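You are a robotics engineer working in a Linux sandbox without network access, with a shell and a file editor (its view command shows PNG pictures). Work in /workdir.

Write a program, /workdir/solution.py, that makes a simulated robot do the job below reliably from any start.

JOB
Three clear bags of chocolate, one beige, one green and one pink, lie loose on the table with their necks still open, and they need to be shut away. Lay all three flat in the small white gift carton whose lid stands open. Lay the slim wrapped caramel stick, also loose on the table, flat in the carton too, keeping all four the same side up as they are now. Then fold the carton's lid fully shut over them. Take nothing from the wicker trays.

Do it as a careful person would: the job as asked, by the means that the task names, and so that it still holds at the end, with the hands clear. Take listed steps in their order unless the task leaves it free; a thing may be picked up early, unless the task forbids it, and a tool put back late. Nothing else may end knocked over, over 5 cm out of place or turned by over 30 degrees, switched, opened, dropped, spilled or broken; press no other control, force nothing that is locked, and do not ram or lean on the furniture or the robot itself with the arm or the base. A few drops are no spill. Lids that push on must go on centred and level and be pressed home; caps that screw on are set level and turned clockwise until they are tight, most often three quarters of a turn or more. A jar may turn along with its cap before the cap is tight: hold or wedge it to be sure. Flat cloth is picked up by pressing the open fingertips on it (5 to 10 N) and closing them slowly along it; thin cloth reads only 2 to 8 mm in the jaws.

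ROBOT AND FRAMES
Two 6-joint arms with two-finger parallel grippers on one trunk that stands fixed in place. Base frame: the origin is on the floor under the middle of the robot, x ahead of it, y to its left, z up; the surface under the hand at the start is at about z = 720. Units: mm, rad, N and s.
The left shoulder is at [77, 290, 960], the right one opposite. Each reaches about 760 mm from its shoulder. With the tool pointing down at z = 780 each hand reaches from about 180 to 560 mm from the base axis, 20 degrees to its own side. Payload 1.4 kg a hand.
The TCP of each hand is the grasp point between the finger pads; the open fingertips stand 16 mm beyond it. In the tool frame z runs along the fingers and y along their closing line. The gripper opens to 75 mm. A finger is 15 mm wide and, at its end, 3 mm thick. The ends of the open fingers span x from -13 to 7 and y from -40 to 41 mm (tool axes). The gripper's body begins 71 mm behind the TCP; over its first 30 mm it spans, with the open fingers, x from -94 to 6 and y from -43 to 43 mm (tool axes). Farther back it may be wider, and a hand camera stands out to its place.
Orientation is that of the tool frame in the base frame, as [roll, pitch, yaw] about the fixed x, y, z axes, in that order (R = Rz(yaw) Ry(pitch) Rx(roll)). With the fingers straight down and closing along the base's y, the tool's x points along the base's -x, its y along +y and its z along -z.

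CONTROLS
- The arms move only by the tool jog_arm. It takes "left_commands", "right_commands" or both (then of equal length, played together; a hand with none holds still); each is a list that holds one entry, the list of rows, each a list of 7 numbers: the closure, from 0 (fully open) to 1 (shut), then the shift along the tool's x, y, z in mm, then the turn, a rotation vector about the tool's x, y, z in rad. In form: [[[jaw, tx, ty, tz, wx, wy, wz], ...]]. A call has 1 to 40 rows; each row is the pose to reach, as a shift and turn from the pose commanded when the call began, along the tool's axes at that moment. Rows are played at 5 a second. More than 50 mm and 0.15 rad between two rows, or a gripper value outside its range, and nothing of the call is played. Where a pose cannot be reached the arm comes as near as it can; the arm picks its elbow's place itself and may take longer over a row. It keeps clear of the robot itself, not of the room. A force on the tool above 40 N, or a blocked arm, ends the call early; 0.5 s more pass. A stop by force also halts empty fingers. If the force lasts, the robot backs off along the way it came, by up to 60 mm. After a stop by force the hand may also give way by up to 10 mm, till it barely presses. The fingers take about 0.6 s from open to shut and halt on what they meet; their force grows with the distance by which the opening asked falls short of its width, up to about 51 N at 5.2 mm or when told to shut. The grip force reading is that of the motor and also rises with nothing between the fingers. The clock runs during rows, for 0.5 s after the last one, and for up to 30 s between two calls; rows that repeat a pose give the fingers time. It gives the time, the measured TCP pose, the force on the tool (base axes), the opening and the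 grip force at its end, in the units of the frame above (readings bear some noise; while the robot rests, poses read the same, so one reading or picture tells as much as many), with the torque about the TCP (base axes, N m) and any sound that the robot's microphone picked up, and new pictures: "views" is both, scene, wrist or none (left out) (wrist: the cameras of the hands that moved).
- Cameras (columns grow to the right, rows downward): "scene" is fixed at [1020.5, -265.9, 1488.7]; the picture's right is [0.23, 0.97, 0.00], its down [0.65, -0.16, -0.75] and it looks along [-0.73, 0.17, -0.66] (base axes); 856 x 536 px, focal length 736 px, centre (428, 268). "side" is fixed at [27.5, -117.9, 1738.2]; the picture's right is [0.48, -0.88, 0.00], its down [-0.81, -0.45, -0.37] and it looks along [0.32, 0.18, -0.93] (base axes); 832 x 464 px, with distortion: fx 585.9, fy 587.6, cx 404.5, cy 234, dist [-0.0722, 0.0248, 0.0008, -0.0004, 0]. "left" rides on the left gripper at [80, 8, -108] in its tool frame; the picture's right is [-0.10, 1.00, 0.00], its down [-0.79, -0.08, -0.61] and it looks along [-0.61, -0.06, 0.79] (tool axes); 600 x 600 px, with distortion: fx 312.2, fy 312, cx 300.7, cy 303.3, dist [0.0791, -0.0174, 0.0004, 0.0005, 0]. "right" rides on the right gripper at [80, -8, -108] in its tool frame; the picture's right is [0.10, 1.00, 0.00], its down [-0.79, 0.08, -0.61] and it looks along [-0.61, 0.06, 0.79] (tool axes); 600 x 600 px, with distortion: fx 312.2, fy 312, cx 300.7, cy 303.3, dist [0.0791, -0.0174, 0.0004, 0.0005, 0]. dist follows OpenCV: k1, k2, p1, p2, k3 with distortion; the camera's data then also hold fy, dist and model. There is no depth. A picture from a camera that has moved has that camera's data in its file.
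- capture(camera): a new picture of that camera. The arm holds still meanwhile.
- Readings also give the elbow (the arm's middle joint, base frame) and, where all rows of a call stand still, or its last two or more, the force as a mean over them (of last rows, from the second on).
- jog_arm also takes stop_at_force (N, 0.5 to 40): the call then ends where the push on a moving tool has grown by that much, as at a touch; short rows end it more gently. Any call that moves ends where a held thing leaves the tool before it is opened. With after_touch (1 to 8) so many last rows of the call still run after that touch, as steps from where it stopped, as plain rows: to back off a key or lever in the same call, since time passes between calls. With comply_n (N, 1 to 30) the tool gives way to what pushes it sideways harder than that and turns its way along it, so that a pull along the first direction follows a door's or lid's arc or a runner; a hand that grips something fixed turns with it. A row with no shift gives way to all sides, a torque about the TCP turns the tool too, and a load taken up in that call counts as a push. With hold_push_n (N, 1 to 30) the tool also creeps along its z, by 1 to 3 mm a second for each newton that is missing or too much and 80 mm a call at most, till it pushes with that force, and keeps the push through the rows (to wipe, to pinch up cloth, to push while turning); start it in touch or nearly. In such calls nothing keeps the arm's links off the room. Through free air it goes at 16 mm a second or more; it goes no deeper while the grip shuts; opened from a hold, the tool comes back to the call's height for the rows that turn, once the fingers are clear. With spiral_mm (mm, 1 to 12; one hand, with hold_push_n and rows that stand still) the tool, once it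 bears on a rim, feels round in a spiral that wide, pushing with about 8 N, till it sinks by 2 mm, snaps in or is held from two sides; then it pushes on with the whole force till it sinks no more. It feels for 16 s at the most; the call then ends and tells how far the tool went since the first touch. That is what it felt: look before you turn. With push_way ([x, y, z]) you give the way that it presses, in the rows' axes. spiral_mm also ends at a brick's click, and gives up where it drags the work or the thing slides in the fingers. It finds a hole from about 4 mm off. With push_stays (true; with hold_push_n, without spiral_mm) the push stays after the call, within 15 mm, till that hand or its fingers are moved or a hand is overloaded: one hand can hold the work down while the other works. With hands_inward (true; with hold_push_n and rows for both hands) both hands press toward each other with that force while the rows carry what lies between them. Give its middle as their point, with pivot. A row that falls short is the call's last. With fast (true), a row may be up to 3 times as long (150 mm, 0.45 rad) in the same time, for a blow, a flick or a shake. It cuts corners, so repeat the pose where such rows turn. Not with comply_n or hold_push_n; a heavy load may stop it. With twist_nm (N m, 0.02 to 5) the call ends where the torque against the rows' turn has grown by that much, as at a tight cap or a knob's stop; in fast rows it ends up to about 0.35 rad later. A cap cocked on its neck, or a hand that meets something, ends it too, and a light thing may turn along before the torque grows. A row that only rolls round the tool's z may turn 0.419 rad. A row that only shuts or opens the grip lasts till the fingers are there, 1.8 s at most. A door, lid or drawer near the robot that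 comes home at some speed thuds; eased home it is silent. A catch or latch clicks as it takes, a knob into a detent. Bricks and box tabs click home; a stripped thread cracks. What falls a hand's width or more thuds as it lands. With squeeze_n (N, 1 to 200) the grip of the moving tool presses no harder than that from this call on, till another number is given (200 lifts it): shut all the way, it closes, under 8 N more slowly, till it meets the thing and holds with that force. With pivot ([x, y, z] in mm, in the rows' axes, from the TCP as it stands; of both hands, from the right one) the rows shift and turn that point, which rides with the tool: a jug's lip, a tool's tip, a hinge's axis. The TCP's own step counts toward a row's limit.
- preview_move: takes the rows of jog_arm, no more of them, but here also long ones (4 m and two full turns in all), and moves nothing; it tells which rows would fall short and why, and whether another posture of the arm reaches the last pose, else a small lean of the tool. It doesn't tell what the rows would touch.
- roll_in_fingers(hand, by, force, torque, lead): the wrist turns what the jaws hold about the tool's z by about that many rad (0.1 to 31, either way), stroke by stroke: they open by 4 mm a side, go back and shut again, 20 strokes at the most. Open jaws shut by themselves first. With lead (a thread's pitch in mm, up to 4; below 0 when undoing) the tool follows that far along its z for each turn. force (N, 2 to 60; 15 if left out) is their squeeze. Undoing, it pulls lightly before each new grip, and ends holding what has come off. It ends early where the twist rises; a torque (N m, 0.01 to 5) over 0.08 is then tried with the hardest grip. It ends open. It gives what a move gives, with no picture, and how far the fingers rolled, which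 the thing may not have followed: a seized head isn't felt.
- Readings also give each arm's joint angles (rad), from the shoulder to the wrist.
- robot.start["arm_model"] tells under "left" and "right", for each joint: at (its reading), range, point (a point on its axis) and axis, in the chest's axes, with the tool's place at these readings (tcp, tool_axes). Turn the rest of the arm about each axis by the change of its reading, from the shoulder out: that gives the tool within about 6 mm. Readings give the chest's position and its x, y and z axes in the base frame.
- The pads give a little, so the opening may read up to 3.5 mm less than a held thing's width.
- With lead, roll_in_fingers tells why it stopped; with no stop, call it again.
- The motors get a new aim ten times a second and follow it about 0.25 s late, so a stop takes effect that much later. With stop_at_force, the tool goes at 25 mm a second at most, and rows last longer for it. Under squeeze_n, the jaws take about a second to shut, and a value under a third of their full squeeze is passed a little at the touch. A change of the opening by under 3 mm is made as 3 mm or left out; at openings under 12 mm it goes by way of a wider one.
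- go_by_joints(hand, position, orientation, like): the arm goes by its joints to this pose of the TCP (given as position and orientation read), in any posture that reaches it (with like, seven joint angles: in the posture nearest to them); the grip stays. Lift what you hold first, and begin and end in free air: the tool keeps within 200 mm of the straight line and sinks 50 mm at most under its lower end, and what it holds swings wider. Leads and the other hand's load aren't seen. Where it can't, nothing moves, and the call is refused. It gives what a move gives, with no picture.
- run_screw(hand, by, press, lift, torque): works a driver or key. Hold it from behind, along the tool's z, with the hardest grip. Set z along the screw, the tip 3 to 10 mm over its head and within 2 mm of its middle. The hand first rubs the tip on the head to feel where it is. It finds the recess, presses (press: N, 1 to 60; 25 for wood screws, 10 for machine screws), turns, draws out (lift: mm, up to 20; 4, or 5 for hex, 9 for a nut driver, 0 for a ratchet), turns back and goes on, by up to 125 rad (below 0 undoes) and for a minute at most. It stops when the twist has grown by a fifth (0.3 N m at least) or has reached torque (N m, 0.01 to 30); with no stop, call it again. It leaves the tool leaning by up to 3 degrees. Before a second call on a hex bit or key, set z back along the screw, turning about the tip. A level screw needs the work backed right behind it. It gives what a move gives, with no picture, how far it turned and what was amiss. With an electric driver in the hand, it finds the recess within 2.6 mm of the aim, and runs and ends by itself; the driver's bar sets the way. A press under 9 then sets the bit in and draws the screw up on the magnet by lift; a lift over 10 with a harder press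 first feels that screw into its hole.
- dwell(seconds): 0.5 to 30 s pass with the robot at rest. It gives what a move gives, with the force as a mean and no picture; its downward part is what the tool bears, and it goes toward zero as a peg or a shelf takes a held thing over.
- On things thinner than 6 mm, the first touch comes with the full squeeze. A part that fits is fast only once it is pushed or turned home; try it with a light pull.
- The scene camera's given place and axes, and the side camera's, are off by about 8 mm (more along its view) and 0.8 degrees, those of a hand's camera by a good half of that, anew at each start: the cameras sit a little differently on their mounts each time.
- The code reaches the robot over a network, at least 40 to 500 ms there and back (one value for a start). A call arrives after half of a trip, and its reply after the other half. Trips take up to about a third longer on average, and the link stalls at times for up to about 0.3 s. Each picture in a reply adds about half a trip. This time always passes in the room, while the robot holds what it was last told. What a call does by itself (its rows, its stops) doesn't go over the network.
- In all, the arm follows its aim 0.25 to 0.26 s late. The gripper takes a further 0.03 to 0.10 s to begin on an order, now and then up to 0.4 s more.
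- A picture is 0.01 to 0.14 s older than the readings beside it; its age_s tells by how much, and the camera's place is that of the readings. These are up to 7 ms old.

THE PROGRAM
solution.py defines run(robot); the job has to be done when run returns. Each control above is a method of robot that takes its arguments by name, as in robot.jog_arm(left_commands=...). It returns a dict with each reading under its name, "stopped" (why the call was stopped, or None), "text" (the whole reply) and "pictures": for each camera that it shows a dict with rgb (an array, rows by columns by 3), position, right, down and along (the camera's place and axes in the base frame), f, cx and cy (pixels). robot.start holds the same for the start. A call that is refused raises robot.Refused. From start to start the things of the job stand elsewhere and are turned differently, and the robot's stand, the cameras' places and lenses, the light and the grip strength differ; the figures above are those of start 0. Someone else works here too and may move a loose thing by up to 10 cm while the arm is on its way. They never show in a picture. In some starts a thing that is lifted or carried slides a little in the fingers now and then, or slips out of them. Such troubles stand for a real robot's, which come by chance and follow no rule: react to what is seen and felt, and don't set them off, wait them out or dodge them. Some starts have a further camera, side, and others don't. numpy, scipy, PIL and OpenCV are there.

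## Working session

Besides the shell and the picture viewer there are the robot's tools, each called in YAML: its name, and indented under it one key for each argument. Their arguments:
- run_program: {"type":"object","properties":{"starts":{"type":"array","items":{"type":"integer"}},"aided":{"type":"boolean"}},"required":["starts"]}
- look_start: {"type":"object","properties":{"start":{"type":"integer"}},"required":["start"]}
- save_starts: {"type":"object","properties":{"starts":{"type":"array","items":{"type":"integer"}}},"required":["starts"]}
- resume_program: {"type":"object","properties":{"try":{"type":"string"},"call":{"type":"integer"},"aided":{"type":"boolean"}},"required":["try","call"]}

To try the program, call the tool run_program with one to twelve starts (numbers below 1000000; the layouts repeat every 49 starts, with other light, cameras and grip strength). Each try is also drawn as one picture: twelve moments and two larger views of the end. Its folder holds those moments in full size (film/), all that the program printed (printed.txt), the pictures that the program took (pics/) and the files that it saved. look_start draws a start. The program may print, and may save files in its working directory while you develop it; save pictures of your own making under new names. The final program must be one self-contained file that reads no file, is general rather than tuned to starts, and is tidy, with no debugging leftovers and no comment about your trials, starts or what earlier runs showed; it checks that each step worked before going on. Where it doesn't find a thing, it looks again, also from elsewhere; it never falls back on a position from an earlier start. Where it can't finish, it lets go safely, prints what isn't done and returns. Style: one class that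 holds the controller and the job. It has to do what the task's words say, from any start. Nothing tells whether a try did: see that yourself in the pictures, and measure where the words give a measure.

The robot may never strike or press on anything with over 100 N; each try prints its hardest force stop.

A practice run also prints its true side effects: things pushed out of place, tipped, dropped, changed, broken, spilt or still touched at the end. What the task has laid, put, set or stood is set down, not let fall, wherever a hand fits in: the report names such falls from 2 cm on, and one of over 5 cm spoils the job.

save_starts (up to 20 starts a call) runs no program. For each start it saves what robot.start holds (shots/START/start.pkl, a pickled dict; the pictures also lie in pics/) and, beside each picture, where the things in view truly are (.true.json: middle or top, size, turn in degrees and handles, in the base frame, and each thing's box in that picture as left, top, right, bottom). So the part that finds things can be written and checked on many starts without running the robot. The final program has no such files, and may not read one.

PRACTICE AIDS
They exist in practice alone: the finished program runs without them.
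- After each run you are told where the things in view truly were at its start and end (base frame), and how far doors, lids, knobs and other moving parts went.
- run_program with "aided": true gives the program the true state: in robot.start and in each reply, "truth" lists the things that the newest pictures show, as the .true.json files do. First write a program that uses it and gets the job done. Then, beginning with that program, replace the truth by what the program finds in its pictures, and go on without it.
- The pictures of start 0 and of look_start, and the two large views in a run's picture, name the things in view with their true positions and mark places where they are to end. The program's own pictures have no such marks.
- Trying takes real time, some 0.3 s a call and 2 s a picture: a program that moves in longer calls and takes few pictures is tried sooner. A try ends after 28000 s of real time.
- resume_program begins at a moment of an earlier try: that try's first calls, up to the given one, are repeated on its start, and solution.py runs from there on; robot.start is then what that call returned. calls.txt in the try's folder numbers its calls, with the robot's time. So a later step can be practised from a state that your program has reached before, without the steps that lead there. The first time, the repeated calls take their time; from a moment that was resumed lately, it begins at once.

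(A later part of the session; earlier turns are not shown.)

```bash
cd /workdir && cat build.sh && ./build.sh final && md5sum solution.py final_v6.py && wc -l solution.py && ls runs | tail -8 && df -h . | tail -1
```

```text
#!/bin/sh
cd /workdir; cat src/a_head.py src/b_geo.py src/c_arm.py src/d_see.py src/e_plan.py src/f_job.py > prog.py
if [ "$1" = final ]; then cp prog.py solution.py; else cat prog.py src/dev.py > solution.py; fi
if [ "$1" = drop ]; then sed -i 's/^_DROP = \[\]/_DROP = list(np.random.default_rng().permutation([15, 40, 60, 85]))/' solution.py; fi
python3 -c "import ast;ast.parse(open('solution.py').read())"; wc -l prog.py
1562 prog.py
e2b7898cad0d8ce7db2e5eb3cf9114a8  solution.py
e2b7898cad0d8ce7db2e5eb3cf9114a8  final_v6.py
1562 solution.py
039_start2016
039_start2030
039_start2035
039_start2037
039_start2054
040_start2015
040_start2022
040_start2030
/dev/vda        252G  4.0G   78G   5% /
```

```bash
cd /workdir && cat src/a_head.py && cat src/f_job.py
```

```text
"""Lay three chocolate bags and a caramel stick in a gift carton and fold its lid shut.

The carton, whose shape is known, also serves to calibrate each arm and its camera. Every
packet is found again from close by before it is gripped, and is set down on a stack in the
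middle of the carton. Poses are 4 x 4 matrices in the base frame; units are mm, rad and N.
"""
from itertools import product
from types import SimpleNamespace as Record

import cv2
import numpy as np
from numpy.lib.stride_tricks import sliding_window_view
from numpy.linalg import inv, norm
from scipy.optimize import least_squares
from scipy.spatial.transform import Rotation

DEG = np.pi / 180
HANDS = {"left": 1, "right": -1}

# The table's height, the middle and half sizes of the area that is searched, and the places
# in it at which the hands' cameras are aimed in turn when a thing doesn't show.
TABLE = 720.0
AREA_MIDDLE, AREA = (480, 30), (360, 660)
SEARCH = [(330, 0), (330, -200), (330, 200), (560, 250), (560, -150), (560, 50), (330, 400)]

# The carton's frame lies on the table under its middle, with x toward the hinge.
HALF_WIDTH, HALF_LENGTH, RIM, FLOOR = 55.3, 80.5, 38.6, 4.0
LID, FLAP, LID_OPEN = 111.0, 16.0, 121 * DEG

# A packet's frame lies under its middle, with x toward the neck. Film, sweet and LABEL are half
# sizes; the sweet's middle lies at x = sweet_at, that of the label on the underside at label_at.
# Closing jaws straighten a packet from up to SKEW.
BAG = Record(name="bag", film=(63, 23), sweet=(36.5, 16), sweet_at=-20, label_at=-37, grip=43.5, thick=8.5)
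STICK = Record(name="caramel stick", film=(57, 14), sweet=(32.5, 6), sweet_at=-13, label_at=-26,
               grip=28.5, thick=7.0)
LABEL = (14, 13)
SKEW = 30 * DEG

# The arm: which readings are joints, their lag by friction, the links' masses (kg), the
# joints' usual give under load (rad per N m) and the usual error of their readings. At
# home, straight ahead and pointing down, the TCP lies about where it is read.
JOINTS = [0, 1, 3, 4, 5, 6]
LAG = np.array([3.7, 10.0, 5.7, 4.5, 5.5, 5.2]) * 1e-3
MASSES = np.array([0, 1.47, 0.98, 0.47, 0.4, 0.7])
SAG = np.array([0, 0.6, 0.4, 4.5, 6, 0]) * 1e-3
MISREAD = np.array([0.4, 0.3, 0.3, 2.5, 2.5, 2.5]) * DEG
HOME = np.array([0, 0.2, 1.66, 1.285, 1.571, 0])

# The hand in its tool frame: the widest opening, the point of touch, the open fingers' tips and a
# finger's corners as the camera sees them, and balls (x, y, z, radius) that fill the hand.
JAW = 75.0
TIP = np.array([4.0, 0, 16])
SEEN_TIPS = np.array([[5.2, 39.5, 14.6], [5.2, -39.5, 14.6]])
FINGER_OUTLINE = np.array([[9, -1, 16], [9, 4, 16], [-13, -1, 10], [-38, -1, -25],
                           [-60, -1, -60], [7, 33, -58]])
FINGER_BALLS = np.array([[2, 2, 12, 4], [-7, 2, 11, 4], [0, 3, 0, 6], [-14, 3, -2, 6],
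                         [-2, 4, -18, 8], [-25, 4, -18, 8], [-4, 5, -38, 11], [-42, 5, -38, 11],
                         [-8, 5, -60, 15], [-42, 5, -60, 15], [-70, 5, -64, 14]])
PALM_BALLS = np.array([[x, y, -82, 20] for x in (-14, -74) for y in (-27, 0, 27)]
                      + [[-44, 0, z, 36] for z in (-110, -140, -170)]
                      + [[80, 0, -113, 22], [50, 0, -122, 12], [20, 0, -128, 12]])
TIP_BALLS, ARM_BALLS = 12, 37

# The robot's base plate and mast, with the room that it keeps round them: middles and half sizes.
TRUNK = [((0, 0, 810), (176, 450, 56)), ((-60, 0, 1000), (90, 200, 1000))]

# How far the jaws part to let go, and the hands before and after a pass.
RELEASE, PART = 10.0, 60.0

# How far a packet and, in all, the carton are slid to make room.
NUDGE, SHOVE = 65.0, 38.0


    # ------------------------------------------------------------------ getting ready

    def park(self, arm):
        """Draw an arm back, high and to its own side, with its camera on the table."""
        side = HANDS[arm.hand]
        self.travel(arm, self.joints_for(arm, hand_pose(shift(330, 300 * side, 1005), -0.8 * side, 0.3))[0])
        self.set_jaw(arm, JAW)

    def make_way(self, arm=None):
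        """Park every arm but this one."""
        for other in self.arms.values():
            if other is not arm:
                self.park(other)

    def find_carton(self, cameras):
        """Search for the carton with these cameras, and failing that with the hands' from elsewhere."""
        fit = self.search_carton([self.look(name) for name in cameras])
        laden = any(arm.held for arm in self.arms.values())
        for (x, y), arm in product(SEARCH, self.arms.values()):
            if not (fit or laden) and y * HANDS[arm.hand] > -100:
                fit = self.search_carton(self.peek(arm, x, y))
        if not fit:
            raise RuntimeError("the carton is not to be seen")
        return fit

    def prepare(self):
        """Find the carton, calibrate the arms and cameras on it and map the table."""
        self.make_way()
        self.carton = self.find_carton(self.nudges)
        views = []
        for arm in self.arms.values():
            self.calibrate(arm, views)
        for name in self.nudges:
            view = self.look(name)
            nudge = self.register(view, 60)
            if nudge is not None:
                self.nudges[name] = nudge @ self.nudges[name]
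                views.append(view)
        self.note_packets(views)
        self.map_clutter(views)
        self.home = self.carton.frame

    def calibrate(self, arm, views):
        """Add views of the carton from unlike postures till they agree on the arm's errors."""
        for view in self.tour(arm, self.viewpoints(arm, place_of(self.carton.frame, [15, 0, 55])), 12):
            fit = self.sight_carton(view, (0,) if views else (0, np.pi))
            if fit:
                view.carton, view.ridges = inv(view.camera) @ fit.frame, None
                view.weight = np.linalg.cholesky(inv(4 * fit.spread + np.diag([0.5] * 3 + [6e-6] * 3))).T
                views.append(view)
                self.carton.frame = self.fit_arms(views)
                own = [view for view in views if view.name == arm.hand]
                if len(own) >= 5 and max(view.miss for view in views) < 4:
                    return self.park(arm)
                if len(own) >= 5:
                    del views[np.argmax([view.miss for view in views])]
        raise RuntimeError(f"the {arm.hand} hand's views of the carton disagree")

    def fit_arms(self, views):
        """Fit the arms' errors to their views of the carton and fingertips. Gives the carton's frame."""
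        arms = [arm for arm in self.arms.values() if any(view.name == arm.hand for view in views)]
        groups = [[view for view in views if view.name == arm.hand] for arm in arms]
        tips = [self.fingertips(arm, group) for arm, group in zip(arms, groups)]
        cartons = np.array([view.carton for view in views])
        weights = np.array([view.weight for view in views])
        guess = levelled(views[0].camera @ cartons[0])

        def apply(x):
            for arm, own in zip(arms, x[3:].reshape(-1, 21)):
                arm.offset, arm.sag = own[:6] * MISREAD, SAG * (1 + 0.4 * own[6:12])
                arm.mount = arm.given_mount @ pose(3.5 * own[12:15], 0.35 * DEG * own[15:18])
                arm.base += (self.chain(arm, HOME)[0] - self.tool_at(arm, HOME))[:3, 3] + 2 * own[18:]
            carton = guess @ shift(*30 * x[:2]) @ spin("z", x[2] / 20)
            cameras = np.concatenate([self.tool_at(arm, np.array([view.joints for view in group])) @ arm.mount
                                      for arm, group in zip(arms, groups)])
            errors = inv(carton) @ cameras @ cartons
            return carton, cameras, np.c_[errors[:, :3, 3], turn_of(errors)]

        def misfit(x):
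            errors = (weights @ apply(x)[2][..., None]).ravel()
            pixels = [project(group[0], SEEN_TIPS, arm.mount) - seen
                      for arm, group, seen in zip(arms, groups, tips)]
            return np.r_[errors, np.arcsinh(np.ravel(pixels)), x[3:]]

        carton, cameras, errors = apply(least_squares(misfit, np.zeros(3 + 21 * len(arms)), max_nfev=30).x)
        for view, camera, error in zip(views, cameras, errors):
            view.camera, view.miss = camera, norm(error[:3])
        return carton

    def peek(self, arm, x, y):
        """Look at a place on the table from some side and park again. Gives that view, if any."""
        views = list(self.tour(arm, self.random.permutation(self.viewpoints(arm, (x, y, TABLE + 5))[:30]), 1))
        self.park(arm)
        return views

    def survey(self):
        """With both arms out of the way, see where the carton and the loose packets are now."""
        self.make_way()
        views = [self.look(name) for name in (*self.nudges, *HANDS)]
        self.track_carton(views)
        self.note_packets(views)
        return views

    def push(self, plan, deepest):
        """Come down with shut fingers beside or on a thing and slide it along."""
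        arm = plan.arm
        self.tried.append((arm.hand, self.joints_for(arm, plan.tools[0])[0]))
        self.pushes += 1
        self.make_way(arm)
        self.set_jaw(arm, 0)
        self.travel(arm, self.joints_for(arm, shift(z=40) @ plan.tools[0])[0])
        self.slide(arm, shift(z=26) @ plan.tools[0])
        height = self.lower(arm, plan.tools[0], deepest)
        self.follow(arm, self.joints_for(arm, shift(z=0.6 * height - 3) @ plan.tools[1:])[0], 6)
        self.lift(arm, 45)

    def shove_carton(self, away):
        """Slide the carton a little, about this way, to make room for a hand. Tells whether it could."""
        plan = self.plan_shove(away)
        if np.isfinite(plan.cost):
            self.push(plan, 0)
        return np.isfinite(plan.cost)

    # ------------------------------------------------------------------ packing

    def find(self, shape):
        """The loose packet of this shape that is best taken next, looked for till one shows."""
        def doubt(packet):
            return 20 * ramp(packet.score, 1.8, 1.25)

        def found():
            return [packet for packet in self.loose if packet.shape is shape]

        views = self.survey()
        for (x, y), arm in product([packet.frame[:2, 3] for packet in found()] + SEARCH, self.arms.values()):
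            if y * HANDS[arm.hand] > -100 and not any(doubt(packet) < 12 for packet in found()):
                views += self.peek(arm, x, y)
                self.note_packets(views)
        if not found():
            raise RuntimeError(f"no loose {shape.name} is to be seen")
        return min(found(), key=lambda packet: 10 * np.tanh(self.plan_grip(packet).cost / 10) + doubt(packet))

    def find_stray(self):
        """Locate from two sides the packet that slipped or was laid askew; it may lie on something."""
        self.survey()
        stray, sights = self.stray, []
        arm, shape = stray.arm, stray.shape
        ends = np.array([[shape.sweet_at + x * shape.sweet[0], 0, shape.thick - 1] for x in (-1, 1)])
        postures = self.viewpoints(arm, place_of(levelled(stray.frame), [0, 0, 15]), (230, 280), 30)
        for view in self.tour(arm, postures[:40], 5):
            self.register(view, 12)
            packet = self.read_side(view, self.fit_stray(view))
            if packet.sweet < 0.45 or packet.colour < 0.5:
                continue
            sights.append(np.vstack([view.camera[:3, 3], carry(packet.frame, ends)]))
            for earlier in sights[:-1]:
                eyes, feet, necks = np.stack([earlier, sights[-1]], 1)
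                found = np.array([crossing(eyes, feet), crossing(eyes, necks)])
                way, miss = found[1] - found[0], project(view, found) - project(view, sights[-1][1:])
                if (norm(eyes[1] - eyes[0]) > 70 and abs(miss).max() < 4
                        and abs(norm(way) - 2 * shape.sweet[0]) < 6):
                    stray.frame = packet.frame = self.settle(
                        pose(found.mean(0)) @ spin("z", np.arctan2(way[1], way[0]))
                        @ spin("y", -np.arcsin(way[2] / norm(way))) @ pose(-ends.mean(0)))
                    self.loose = [other for other in self.loose if apart(other.frame, packet.frame) > 30]
                    return packet
        self.stray = None
        raise RuntimeError(f"the {shape.name} is not where it was left")

    def settle(self, frame):
        """A measured frame, made level if it lies about flat on the table or on the stack."""
        level = self.stack_height() if self.in_carton(frame) else 0
        flat = abs(frame[2, 3] - TABLE - level) < 5 and abs(frame[2, 0]) < 0.12
        return shift(z=level) @ levelled(frame) if flat else frame

    def refind(self, views, packet, reaches):
        """Bring a packet's frame and colour up to date by the first close view that shows it in reach.

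        Its size in the picture tells its distance, which makes up for an error in the hand's height.
        """
        shape, frame, looks = packet.shape, packet.frame, (0.3, packet.rosy) if self.stray else (1.0, None)
        for view in views:
            for reach in reaches:
                rough = self.fit_packet(view, shape, shift(z=5) @ frame, reach, 9 * DEG, *looks).frame
                frames = along_ray(view, rough, rough[2, 3] + span(12, 3))
                seen = self.best_packet(view, shape, frames, 10, 4 * DEG, *looks)
                if seen.total > 0.72 + reach / 200 and apart(rough, frame) < reach - 2:
                    seen = self.read_side(view, seen)
                    packet.frame = shift(z=(frame - seen.frame)[2, 3]) @ seen.frame
                    packet.shape, packet.rosy = seen.shape, seen.rosy
                    return
        raise RuntimeError(f"the {shape.name} is not where it was seen")

    def close_up(self, arm, frame, near):
        """Postures that bring a hand's camera close over a frame, those near this one first."""
        choices = self.viewpoints(arm, place_of(frame, [0, 0, 5]), (230, 280, 340), 30)[:25]
        return choices[np.argsort(norm(choices - near, axis=1))]

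    def approach(self, packet):
        """Bring the hand that is to take a packet near it. Gives the plan for the grip."""
        plan, arm = self.plan_grip(packet), None
        for _ in range(2):
            if plan.arm is not arm:
                arm = plan.arm
                self.make_way(arm)
                postures = self.close_up(arm, packet.frame, self.joints_for(arm, packet.frame @ plan.grip)[0])
                if len(postures):
                    self.refind(self.tour(arm, postures, 2), packet, (26, 60))
                plan = self.plan_grip(packet)
        return plan

    def make_room(self, packet, cost):
        """Where a grip is awkward, slide the packet or else the carton. Tells whether it did."""
        if cost > 3 and packet.frame[2, 3] < TABLE + 1 and not self.in_carton(packet.frame):
            plan = self.plan_nudge(packet, cost - 2 * self.pushes)
            if plan:
                self.push(plan, 20)
                self.stray = None
                return True
        if np.isfinite(cost):
            return False
        away = (self.carton.frame - packet.frame)[:2, 3]
        if norm(away) > 200 or not self.shove_carton(away):
            raise RuntimeError(f"no grip brings the {packet.shape.name} to the carton")
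        return True

    def pick(self, packet, plan):
        """Grip a packet by its long edges, with the fingertips on what it lies on, and lift it."""
        arm, neck = plan.arm, packet.frame[:3, 0]
        self.tried.append((arm.hand, self.joints_for(arm, packet.frame @ plan.grip)[0]))
        self.make_way(arm)
        self.set_jaw(arm, plan.opening)
        self.travel(arm, self.joints_for(arm, shift(z=34) @ packet.frame @ plan.grip)[0])
        self.refind([self.look(arm.hand)], packet, (26,))
        if neck @ packet.frame[:3, 0] < 0:
            raise RuntimeError(f"the {packet.shape.name} seems to lie the other way round")
        self.slide(arm, shift(z=22) @ packet.frame @ plan.grip)
        self.lower(arm, packet.frame @ plan.grip, 20 if packet.frame[2, 3] < TABLE + 5 else 4)
        self.set_jaw(arm, 0)
        if not self.holds(arm, packet.shape):
            raise RuntimeError(f"the {arm.hand} hand has missed the {packet.shape.name}")
        arm.held = Record(shape=packet.shape, rosy=packet.rosy, frame=inv(plan.hold),
                          origin=packet.frame @ plan.hold)
        self.loose, self.stray = [other for other in self.loose if other is not packet], None
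        self.lift(arm, 35)
        self.check_hold(arm, self.look(arm.hand), 1.0)

    def holds(self, arm, shape):
        return -6 < self.opening(arm) - shape.grip < 10

    def check_hold(self, arm, view, film):
        """Feel that the packet is still in the fingers and, unless it shows edge on, see how it lies."""
        held, tool = arm.held, self.tool_at(arm)
        if not self.holds(arm, held.shape):
            raise RuntimeError(f"the {held.shape.name} has slipped out of the {arm.hand} hand")
        if (inv(held.frame) @ arm.mount)[2, 3] < 42:
            return
        squashed = Record(**vars(held.shape))
        squashed.film, squashed.sweet = np.array([squashed.film, squashed.sweet]) * [1, 0.9]
        hanging = tool @ held.frame @ shift(z=-3)
        near, far = (self.fit_packet(view, squashed, hanging, reach, 15.5 * DEG, film, held.rosy)
                     for reach in (5, 18))
        # Where the film doesn't show, edges behind the packet can pass for the sweet's ends.
        seen = far if film or far.total > near.total + 0.1 else near
        if seen.sweet < 0.35:
            raise RuntimeError(f"the {held.shape.name} lies askew in the {arm.hand} hand")
        held.frame = held.frame @ inv(hanging) @ seen.frame

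    def landing(self, arm, spots):
        """The tool pose that lays the held packet on the stack or, given spots, on one or else back."""
        shape = arm.held.shape
        frames, price = self.berths(shape) if spots is None else (spots, 0)
        tools = frames @ inv(arm.held.frame)
        cost = price + self.rate(arm, tools, shape.grip + RELEASE, 40)
        cost += 0.3 * norm(self.joints_for(arm, tools)[0] - self.joints(arm), axis=1)
        if np.isfinite(cost).any():
            return tools[cost.argmin()]
        if spots is None:
            raise RuntimeError(f"the {shape.name} can't be laid in as it is held")
        return arm.held.origin

    def set_down(self, arm, tool, rise):
        """Come straight down by rise to the tool pose, let go at the touch and go up again."""
        self.travel(arm, self.joints_for(arm, shift(z=rise) @ tool)[0])
        self.slide(arm, shift(z=rise - 4) @ tool)
        self.slide(arm, shift(z=17) @ tool)
        if not -14 < self.lower(arm, tool, 20) < 12:
            raise RuntimeError(f"the {arm.held.shape.name} does not come to rest where it should")
        self.set_jaw(arm, self.opening(arm) + RELEASE)
        self.part_with(arm, False)
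        self.lift(arm, rise + 10)
        self.set_jaw(arm, JAW)

    def part_with(self, arm, fallen):
        """Note that a hand is empty; its packet is stray till it is known where that lies."""
        held, arm.held, self.slips = arm.held, None, self.slips + fallen
        self.stray = Record(arm=arm, shape=held.shape, rosy=held.rosy, fallen=fallen,
                            frame=self.tool_at(arm) @ held.frame)

    def set_aside(self, arm, spots):
        """Lay the held packet on one of these spots on the table."""
        self.set_down(arm, self.landing(arm, spots), 32)
        if not self.in_carton(self.stray.frame):
            self.stray = None

    def turn_over(self, giver):
        """Pass the held packet to the other hand, which takes it from beneath and lays it down."""
        held, taker = giver.held, next(arm for arm in self.arms.values() if arm is not giver)
        taken = place_of(inv(held.frame), [-3, 0, 16])[0]
        along, facing = (taken - 29, np.pi) if taken > -13 else (taken + 29, 0)
        hold = hand_pose(shift(along), facing, 15 * DEG)
        grip, rests = shift(z=held.shape.thick + 10) @ spin("x", np.pi) @ hold, self.free_spots() @ hold
        cost = self.rate(taker, rests, JAW, 40)
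        if not np.isfinite(cost).any():
            raise RuntimeError(f"there is no room to turn the {held.shape.name} back over")
        give = self.plan_pass(giver, taker, grip) @ inv(held.frame)
        self.travel(giver, self.joints_for(giver, give)[0])
        self.check_hold(giver, self.look(giver.hand), 0.0)
        take = self.tool_at(giver) @ held.frame @ grip
        self.travel(taker, self.joints_for(taker, take @ shift(z=-PART))[0])
        self.slide(taker, take)
        self.set_jaw(taker, 0)
        keeper, other = (taker, giver) if self.holds(taker, held.shape) else (giver, taker)
        self.set_jaw(other, JAW)
        if keeper is taker:
            giver.held, taker.held, held.frame, held.origin = None, held, inv(hold), rests[cost.argmin()]
        self.slide(other, self.tool_at(other) @ shift(z=-PART))
        self.park(other)
        self.set_aside(keeper, self.free_spots())

    def lay(self, arm):
        """Lay the held packet on the stack in the carton. Gives it as it is then seen."""
        held, level = arm.held, self.stack_height()
        tool = self.landing(arm, None)
        self.travel(arm, self.joints_for(arm, shift(*20 * tool[:2, 0], RIM + 28 - level) @ tool)[0])
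        view = self.look(arm.hand)
        self.check_hold(arm, view, 0.0)
        cover(view.hidden, project(view, carry(self.tool_at(arm) @ held.frame, outline_of(held.shape)[:10])))
        self.track_carton([view])
        self.set_down(arm, self.landing(arm, None), RIM + 16 - level)
        frame = shift(z=level) @ levelled(self.stray.frame)
        for posture in self.close_up(arm, frame, self.joints(arm))[:1]:
            self.travel(arm, posture)
        view = self.look(arm.hand)
        self.register(view, 12)
        return self.fit_packet(view, held.shape, frame, 24, 15.5 * DEG, 0.0, held.rosy)

    def count_in(self, packet, across=16, room=10):
        """Count a packet as packed if it lies this near the carton's middle line and clear of its ends."""
        frame = inv(self.carton.frame) @ packet.frame
        inside = abs(carry(frame, outline_of(packet.shape))) < [HALF_WIDTH, HALF_LENGTH - room, RIM + 2]
        if not (inside.all() and packet.sweet > 0.5 and abs(frame[0, 3]) < across):
            return False
        self.packed.append(Record(shape=packet.shape, frame=frame))
        self.stray, self.tried, self.pushes = None, [], 0
        return True

    def leave_stray(self, packet):
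        """Count a stray packet in, unless it fell or lies off the stack and the fingers get round it."""
        if not self.stray.fallen and self.count_in(packet):
            return True
        if self.plan_grip(packet).cost < 6 or not self.count_in(packet, HALF_WIDTH, 4):
            return False
        print(f"The {packet.shape.name} can't be laid anew and stays as it lies, perhaps not flat.")
        return True

    def pack(self, shape):
        """Bring one more packet into the carton, by way of the table if one grip won't do."""
        for _ in range(4):
            packet = self.find_stray() if self.stray else self.find(shape)
            if self.stray and self.leave_stray(packet):
                return
            plan = self.approach(packet)
            if self.make_room(packet, plan.cost):
                continue
            # What has fallen may have rolled over, and that shows clearly only on the table.
            doubtful = self.stray and self.stray.fallen and self.in_carton(packet.frame)
            self.pick(packet, plan)
            if packet.shape.sweet == LABEL:
                self.turn_over(plan.arm)
            elif doubtful or plan.spot is not None:
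                self.set_aside(plan.arm, self.free_spots() if doubtful else plan.spot[None])
            elif self.count_in(self.lay(plan.arm)):
                return
        raise RuntimeError(f"the {shape.name} does not lie in the carton")

    # ------------------------------------------------------------------ the lid

    def see_lid(self, arm):
        """Look at the carton and measure how far its lid stands open."""
        for view in self.tour(arm, self.viewpoints(arm, place_of(self.carton.frame, [0, 0, RIM]))[:30], 3):
            fits = [self.match_carton([view], self.carton.frame, lids * DEG, 40, 15.5 * DEG)[0]
                    for lids in (np.arange(2), np.arange(4, 40, 4), np.arange(40, 125, 6))]
            fit = self.best_fit([max(fits, key=lambda fit: fit.share)], 0.7)
            if fit:
                self.carton = Record(frame=levelled(fit.frame), lid=max(fit.lid, 0))
                return
        raise RuntimeError("the lid is not to be seen")

    def shut_lid(self):
        """Fold the lid down with the fingertips, press it home and see that it is shut."""
        self.survey()
        plan = self.plan_fold()
        if plan.cost > 4 and self.shove_carton(np.array([1.0, 0])):
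            self.survey()
            plan = self.plan_fold()
        if not np.isfinite(plan.cost):
            raise RuntimeError("no hand reaches round the lid")
        arm, tools = plan.arm, plan.tools
        self.set_jaw(arm, 0)
        joints = self.joints_for(arm, tools)[0]
        self.travel(arm, joints[0])
        self.follow(arm, joints[1:], 8)
        self.lower(arm, shift(z=TABLE + RIM + 1 - place_of(tools[-1], TIP)[2]) @ tools[-1], 24, firm=1.6)
        self.lift(arm, 60)
        self.carton.lid = 0.0
        self.see_lid(arm)
        if self.carton.lid > 3 * DEG:
            raise RuntimeError(f"the lid stands {self.carton.lid / DEG:.0f} degrees open")

    # ------------------------------------------------------------------ the job

    def let_go(self):
        """After a failed step: put back what is held, open the hands and raise them."""
        for arm in self.arms.values():
            if arm.held and self.holds(arm, arm.held.shape):
                self.set_aside(arm, self.free_spots())
            elif arm.held:
                self.part_with(arm, True)
            depth = TABLE + RIM + 10 - place_of(self.tool_at(arm), TIP)[2]
            if depth > 0:
                self.set_jaw(arm, max(arm.jaw, self.opening(arm) + RELEASE))
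                self.lift(arm, depth + 12)

    def attempt(self, step, *arguments):
        """Do a step, anew after each setback. Tells whether it was done."""
        for _ in range(7):
            try:
                self.let_go()
                step(*arguments)
                return True
            except (RuntimeError, np.linalg.LinAlgError, self.robot.Refused) as setback:
                print(f"Setback: {setback}.")
        return False

    def run(self):
        steps = [("finding the carton", self.prepare)]
        steps += [(f"laying the {which} bag in", self.pack, BAG) for which in ("first", "second", "third")]
        steps += [("laying the caramel stick in", self.pack, STICK), ("shutting the lid", self.shut_lid)]
        while steps and self.attempt(*steps[0][1:]):
            del steps[0]
        for arm in self.arms.values():
            self.attempt(self.park, arm)
        print("Not done: " + ", ".join(step[0] for step in steps) + "." if steps else "The job is done.")


def run(robot):
    CartonPacker(robot).run()
```

```bash
cd /workdir && cat src/dev.py && cat L.sh && for r in 2022 2015 2030; do echo == $r; cat runs/040_start$r/printed.txt | cut -c1-160 | head -40; ls runs/040_start$r | head -20; done
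```

```text
# ---------------------------------------------------------------- DEV ONLY
import builtins, pickle, time, traceback, os
np.set_printoptions(precision=1, suppress=True, linewidth=200)
cv2.setNumThreads(1)
_f = open('out.txt', 'a'); _S = Record(truth={}, n=0, pics=[], job=None, clock=0, t0=time.time())
def log(*a): builtins.print(f'[{_S.n}]', *a, file=_f, flush=True)
def print(*a): builtins.print(*a); log('PRINT', *a)
_N = ['filled almond bag', 'filled matcha bag', 'filled strawberry bag', 'spare caramel slim stick']
def _upd(r):
    t = r.get('truth')
    for a in (t['things'] if isinstance(t, dict) else t) if t else (): _S.truth[a['name']] = a
def _fr(f): return f'{f[:3, 3]}/{yaw_of(f) / DEG:.1f}'
def _perr(f):
    c = [(norm(f[:2, 3] - _S.truth[n]['centre'][:2]), n) for n in _N if n in _S.truth]
    if not c: return ''
    t = _S.truth[min(c)[1]]; e = inv(shift(*t['centre']) @ shift(z=-4) @ spin('z', (t['yaw'] + 90) * DEG)) @ f
    return f"ERR {t['name'].split()[1]} {_fr(e)} sz{t['size'][2]:.0f}" + (f" tilt{t['tilt']}" if 'tilt' in t else '')
def _cerr(f):
    t = _S.truth.get('gift carton')
    return 'ERR ' + _fr(inv(on_table(*t.get('top', t.get('centre'))[:2], t['yaw'] * DEG)) @ f) if t else ''
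class _R:
    def __init__(s, r): s.r = r; s.start = r.start; s.Refused = r.Refused; _upd(r.start)
    def __getattr__(s, n):
        def f(**k):
            t = time.time(); r = getattr(s.r, n)(**k); _S.times[n] = round(_S.times.get(n, 0) + time.time() - t, 1); _S.n += 1; _upd(r); _S.clock = r.get('clock', _S.clock)
            x = [l for l in r['text'].split('\n') if l and not l.startswith(('left_', 'right_', 'clock', 'chest', 'left joints', 'right joints', 'stops so far'))]
            if n == 'jog_arm' and (x or r['stopped']): log('  TEXT', r['stopped'], x)
            for c, p in (r.get('pictures') or {}).items():
                j = _S.job
                _S.pics.append(dict(name=c, call=_S.n, pic={**p, 'rgb': cv2.imencode('.jpg', p['rgb'][..., ::-1], [1, 94, cv2.IMWRITE_JPEG_SAMPLING_FACTOR, cv2.IMWRITE_JPEG_SAMPLING_FACTOR_444])[1]},
                                    truth={k: v for k, v in _S.truth.items() if k in _N or 'carton' in k}, why=[f.name for f in traceback.extract_stack() if f.name not in ('g', 'f', 'look', 'tour', '<listcomp>')][-1],
                                    state=pickle.dumps({k: v for k, v in vars(j).items() if k not in ('robot', 'clutter', 'readings')} | {'readings': {k: v for k, v in j.readings.items() if k not in ('pictures', 'truth')}})))
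            return r
        return f
def _wrap(name, fmt):
    if not hasattr(CartonPacker, name): return
    o = getattr(CartonPacker, name)
    def g(s, *a, **k):
        r = o(s, *a, **k)
        try:
            t = fmt(s, r, *a, **k)
            if t is not None: log(name, t)
        except Exception as e: log(name, 'LOGFAIL', repr(e))
        return r
    setattr(CartonPacker, name, g)
def _in(n): return any(f.name == n for f in traceback.extract_stack())
_wrap('calibrate', lambda s, r, a, V: f"n{len(V)} miss{np.array([v.miss for v in V])} {_cerr(s.carton.frame)}" + ''.join(f"\n    off{a.offset / DEG} sag{a.sag[1:5] * 1e3} m{(inv(a.given_mount) @ a.mount)[:3, 3]}" for a in s.arms.values()) if a.hand == 'right' else None)
_fo = CartonPacker.follow; _S.moves = []; _S.times = {}
def _follow(s, a, W, *x, **k):
    e = dict(n=_S.n, hand=a.hand, here=s.joints(a), lead=a.lead.copy(), W=np.array(W), why=traceback.extract_stack()[-2].name, held=bool(a.held)); _S.moves.append(e)
    r = _fo(s, a, W, *x, **k); e.update(got=s.joints(a), lead2=a.lead.copy()); return r
CartonPacker.follow = _follow
_wrap('fit_carton', lambda s, r, v, *a, **k: None if _in('search_carton') or _in('calibrate') or (r.share > .8 and (_in('survey') or _in('register'))) else f"p{len(_S.pics) - 1} {v.name} met{r.met} share{r.share:.2f} lid{r.lid / DEG:.1f} {_cerr(r.frame)}")
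_wrap('sight_carton', lambda s, r, v, t: f"p{len(_S.pics) - 1} NONE" if not r else None if r.share > .88 else f"p{len(_S.pics) - 1} met{r.met} share{r.share:.2f} {_cerr(r.frame)}")
_wrap('search_carton', lambda s, r, *a: f"{_fr(r.frame)} met{r.met} share{r.share:.2f} {_cerr(r.frame)}" if r else 'NONE')
_wrap('track_carton', lambda s, r, *a: f"{_fr(s.carton.frame)} lid{s.carton.lid / DEG:.1f} {_cerr(s.carton.frame)}" if _in('survey') else None)
_wrap('note_packets', lambda s, r, V: f"p{len(_S.pics) - 1} " + ' | '.join(f"{p.shape.name[:3]} {p.score:.2f} {p.frame[:2, 3].round()}" for p in s.loose))
_wrap('fit_packet', lambda s, r, v, sh, f, *a, **k: None if _in('spot_packets') or _in('find_stray') or _in('refind') else f"p{len(_S.pics) - 1} {_S.pics[-1]['why']} o{r.outline:.2f} s{r.sweet:.2f} r{r.rosy:.2f} c{r.colour:.2f} t{r.total:.2f} moved{_fr(inv(f) @ r.frame)} {_perr(r.frame)}")
_wrap('best_packet', lambda s, r, v, sh, F, *a: f"p{len(_S.pics) - 1} refind o{r.outline:.2f} s{r.sweet:.2f} r{r.rosy:.2f} t{r.total:.2f} {_perr(r.frame)}" if _in('refind') else None)
_wrap('find_stray', lambda s, r: f"p{len(_S.pics) - 1} s{r.sweet:.2f} c{r.colour:.2f} {_fr(inv(s.carton.frame) @ r.frame)} nod{np.arcsin(-r.frame[2, 0]) / DEG:.0f} {_perr(r.frame)}")
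_wrap('count_in', lambda s, r, p, *a: f"{r} {_fr(inv(s.carton.frame) @ p.frame)} carton {_cerr(s.carton.frame)}")
_wrap('plan_nudge', lambda s, r, p, l: f"{r.cost:.1f} {r.arm.hand} from{place_of(inv(p.frame) @ r.tools[0], TIP)[:2]} {(r.tools[-1] - r.tools[0])[:2, 3]} x{r.tools[0][:3, 0]} z{r.tools[0][:3, 2]}" if r else 'none')
_wrap('plan_grip', lambda s, b, p, *a: None if _in('find') or a else f"{b.cost:.1f} {b.arm.hand} p{np.arcsin(-b.hold[2, 0]) / DEG:.0f} s{wrap(np.arctan2(b.grip[1, 1], b.grip[0, 1]) - np.pi / 2, np.pi) / DEG:.0f} l{np.arcsin(b.grip[2, 1]) / DEG:.0f} a{place_of(b.grip, TIP)[0]:.0f} w{b.opening:.0f} {'' if b.spot is None else 'RELAY ' + _fr(b.spot)}")
_wrap('slide', lambda s, r, a, t, *x, **k: f"miss{s.tool_at(a)[:3, 3] - t[:3, 3]}" if norm(s.tool_at(a)[:3, 3] - t[:3, 3]) > 2 else None)
_wrap('lower', lambda s, r, a, t, *x, **k: f"h{r:.1f} d{s.tool_at(a)[:2, 3] - t[:2, 3]} rot{turn_of(inv(t) @ s.tool_at(a)) / DEG} F{s.readings[a.hand + '_force']}")
_wrap('set_jaw', lambda s, r, a, w: f"w{s.opening(a)}" if w == 0 else None)
_wrap('plan_fold', lambda s, r: f"{r.cost:.1f} {r.arm.hand} x{(inv(s.carton.frame) @ r.tools[0])[:3, 0]} z{(inv(s.carton.frame) @ r.tools[0])[:3, 2]}")
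_wrap('plan_shove', lambda s, r, a: f"{r.cost:.1f} {r.arm.hand}")
_wrap('attempt', lambda s, r, st, *a: f"{st.__name__} {r} clock{_S.clock} real{time.time() - _S.t0:.0f} cpu{time.process_time():.0f} rss{__import__('resource').getrusage(0).ru_maxrss >> 10}" if st.__name__ != 'park' else None)
def run(robot):
    _S.job = CartonPacker(_R(robot))
    try: _S.job.run()
    except Exception: log(traceback.format_exc()); raise
    finally: log(_S.times, len(_S.pics)); pickle.dump(dict(pics=_S.pics, moves=_S.moves, clutter=_S.job.clutter), open('log.pkl', 'wb'))

_DROP = []
if _DROP:
    _tr = CartonPacker.travel; _dropped = []
    def _travel(s, a, goal):
        k = len(s.packed)
        if a.held and _in('lay') and not _in('set_down') and k not in _dropped and _DROP[k] is not None:
            _dropped.append(k); W = np.vstack([s.joints(a), s.route(a, goal)])
            Q = np.concatenate([np.linspace(p, q, 20) for p, q in zip(W, W[1:])])
            d = apart(s.tool_at(a, Q) @ a.held.frame, s.carton.frame); i = np.argmax(d <= max(_DROP[k], d[-1]))
            s.follow(a, list(W[1:i // 20 + 1]) + [Q[i]], 28); log('FORCED DROP', _fr(inv(s.carton.frame) @ s.tool_at(a) @ a.held.frame))
            s.set_jaw(a, s.opening(a) + 14); s.set_jaw(a, 0); raise RuntimeError('forced drop')
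        return _tr(s, a, goal)
    CartonPacker.travel = _travel
#!/bin/bash
# L.sh run pattern before after
grep -v "track_carton\|attempt\|PRINT.*was stopped" /workdir/runs/*$1/out.txt | grep -B$3 -A$4 -m${5:-1} "$2" | sed 's/fit_packet //; s/ tilt0//; s/ sz[78]//; s/  */ /g; s/ c0.00//; s/ rot\[[^]]*\]//' | cut -c1-${W:-160}
== 2022
Setback: forced drop.
Setback: forced drop.
Setback: no grip brings the bag to the carton.
Setback: no grip brings the bag to the carton.
Setback: no grip brings the bag to the carton.
Setback: no grip brings the bag to the carton.
Setback: no grip brings the bag to the carton.
Setback: no grip brings the bag to the carton.
Not done: laying the second bag in, laying the third bag in, laying the caramel stick in, shutting the lid.
calls.txt
film
film.png
log.pkl
out.txt
pics
printed.txt
solution.py
== 2015
Setback: forced drop.
Setback: forced drop.
Setback: forced drop.
Setback: the bag lies askew in the right hand.
Setback: the bag lies askew in the right hand.
Setback: forced drop.
Setback: the lid stands 8 degrees open.
Setback: the lid stands 8 degrees open.
Setback: the lid stands 7 degrees open.
Setback: the lid stands 7 degrees open.
Setback: the lid stands 7 degrees open.
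Setback: the lid stands 6 degrees open.
Setback: the lid stands 6 degrees open.
Not done: shutting the lid.
calls.txt
film
film.png
log.pkl
out.txt
pics
printed.txt
solution.py
== 2030
Setback: forced drop.
Setback: forced drop.
The bag can't be laid anew and stays as it lies, perhaps not flat.
Setback: forced drop.
The bag can't be laid anew and stays as it lies, perhaps not flat.
Setback: forced drop.
The job is done.
calls.txt
film
film.png
log.pkl
out.txt
pics
printed.txt
solution.py
```

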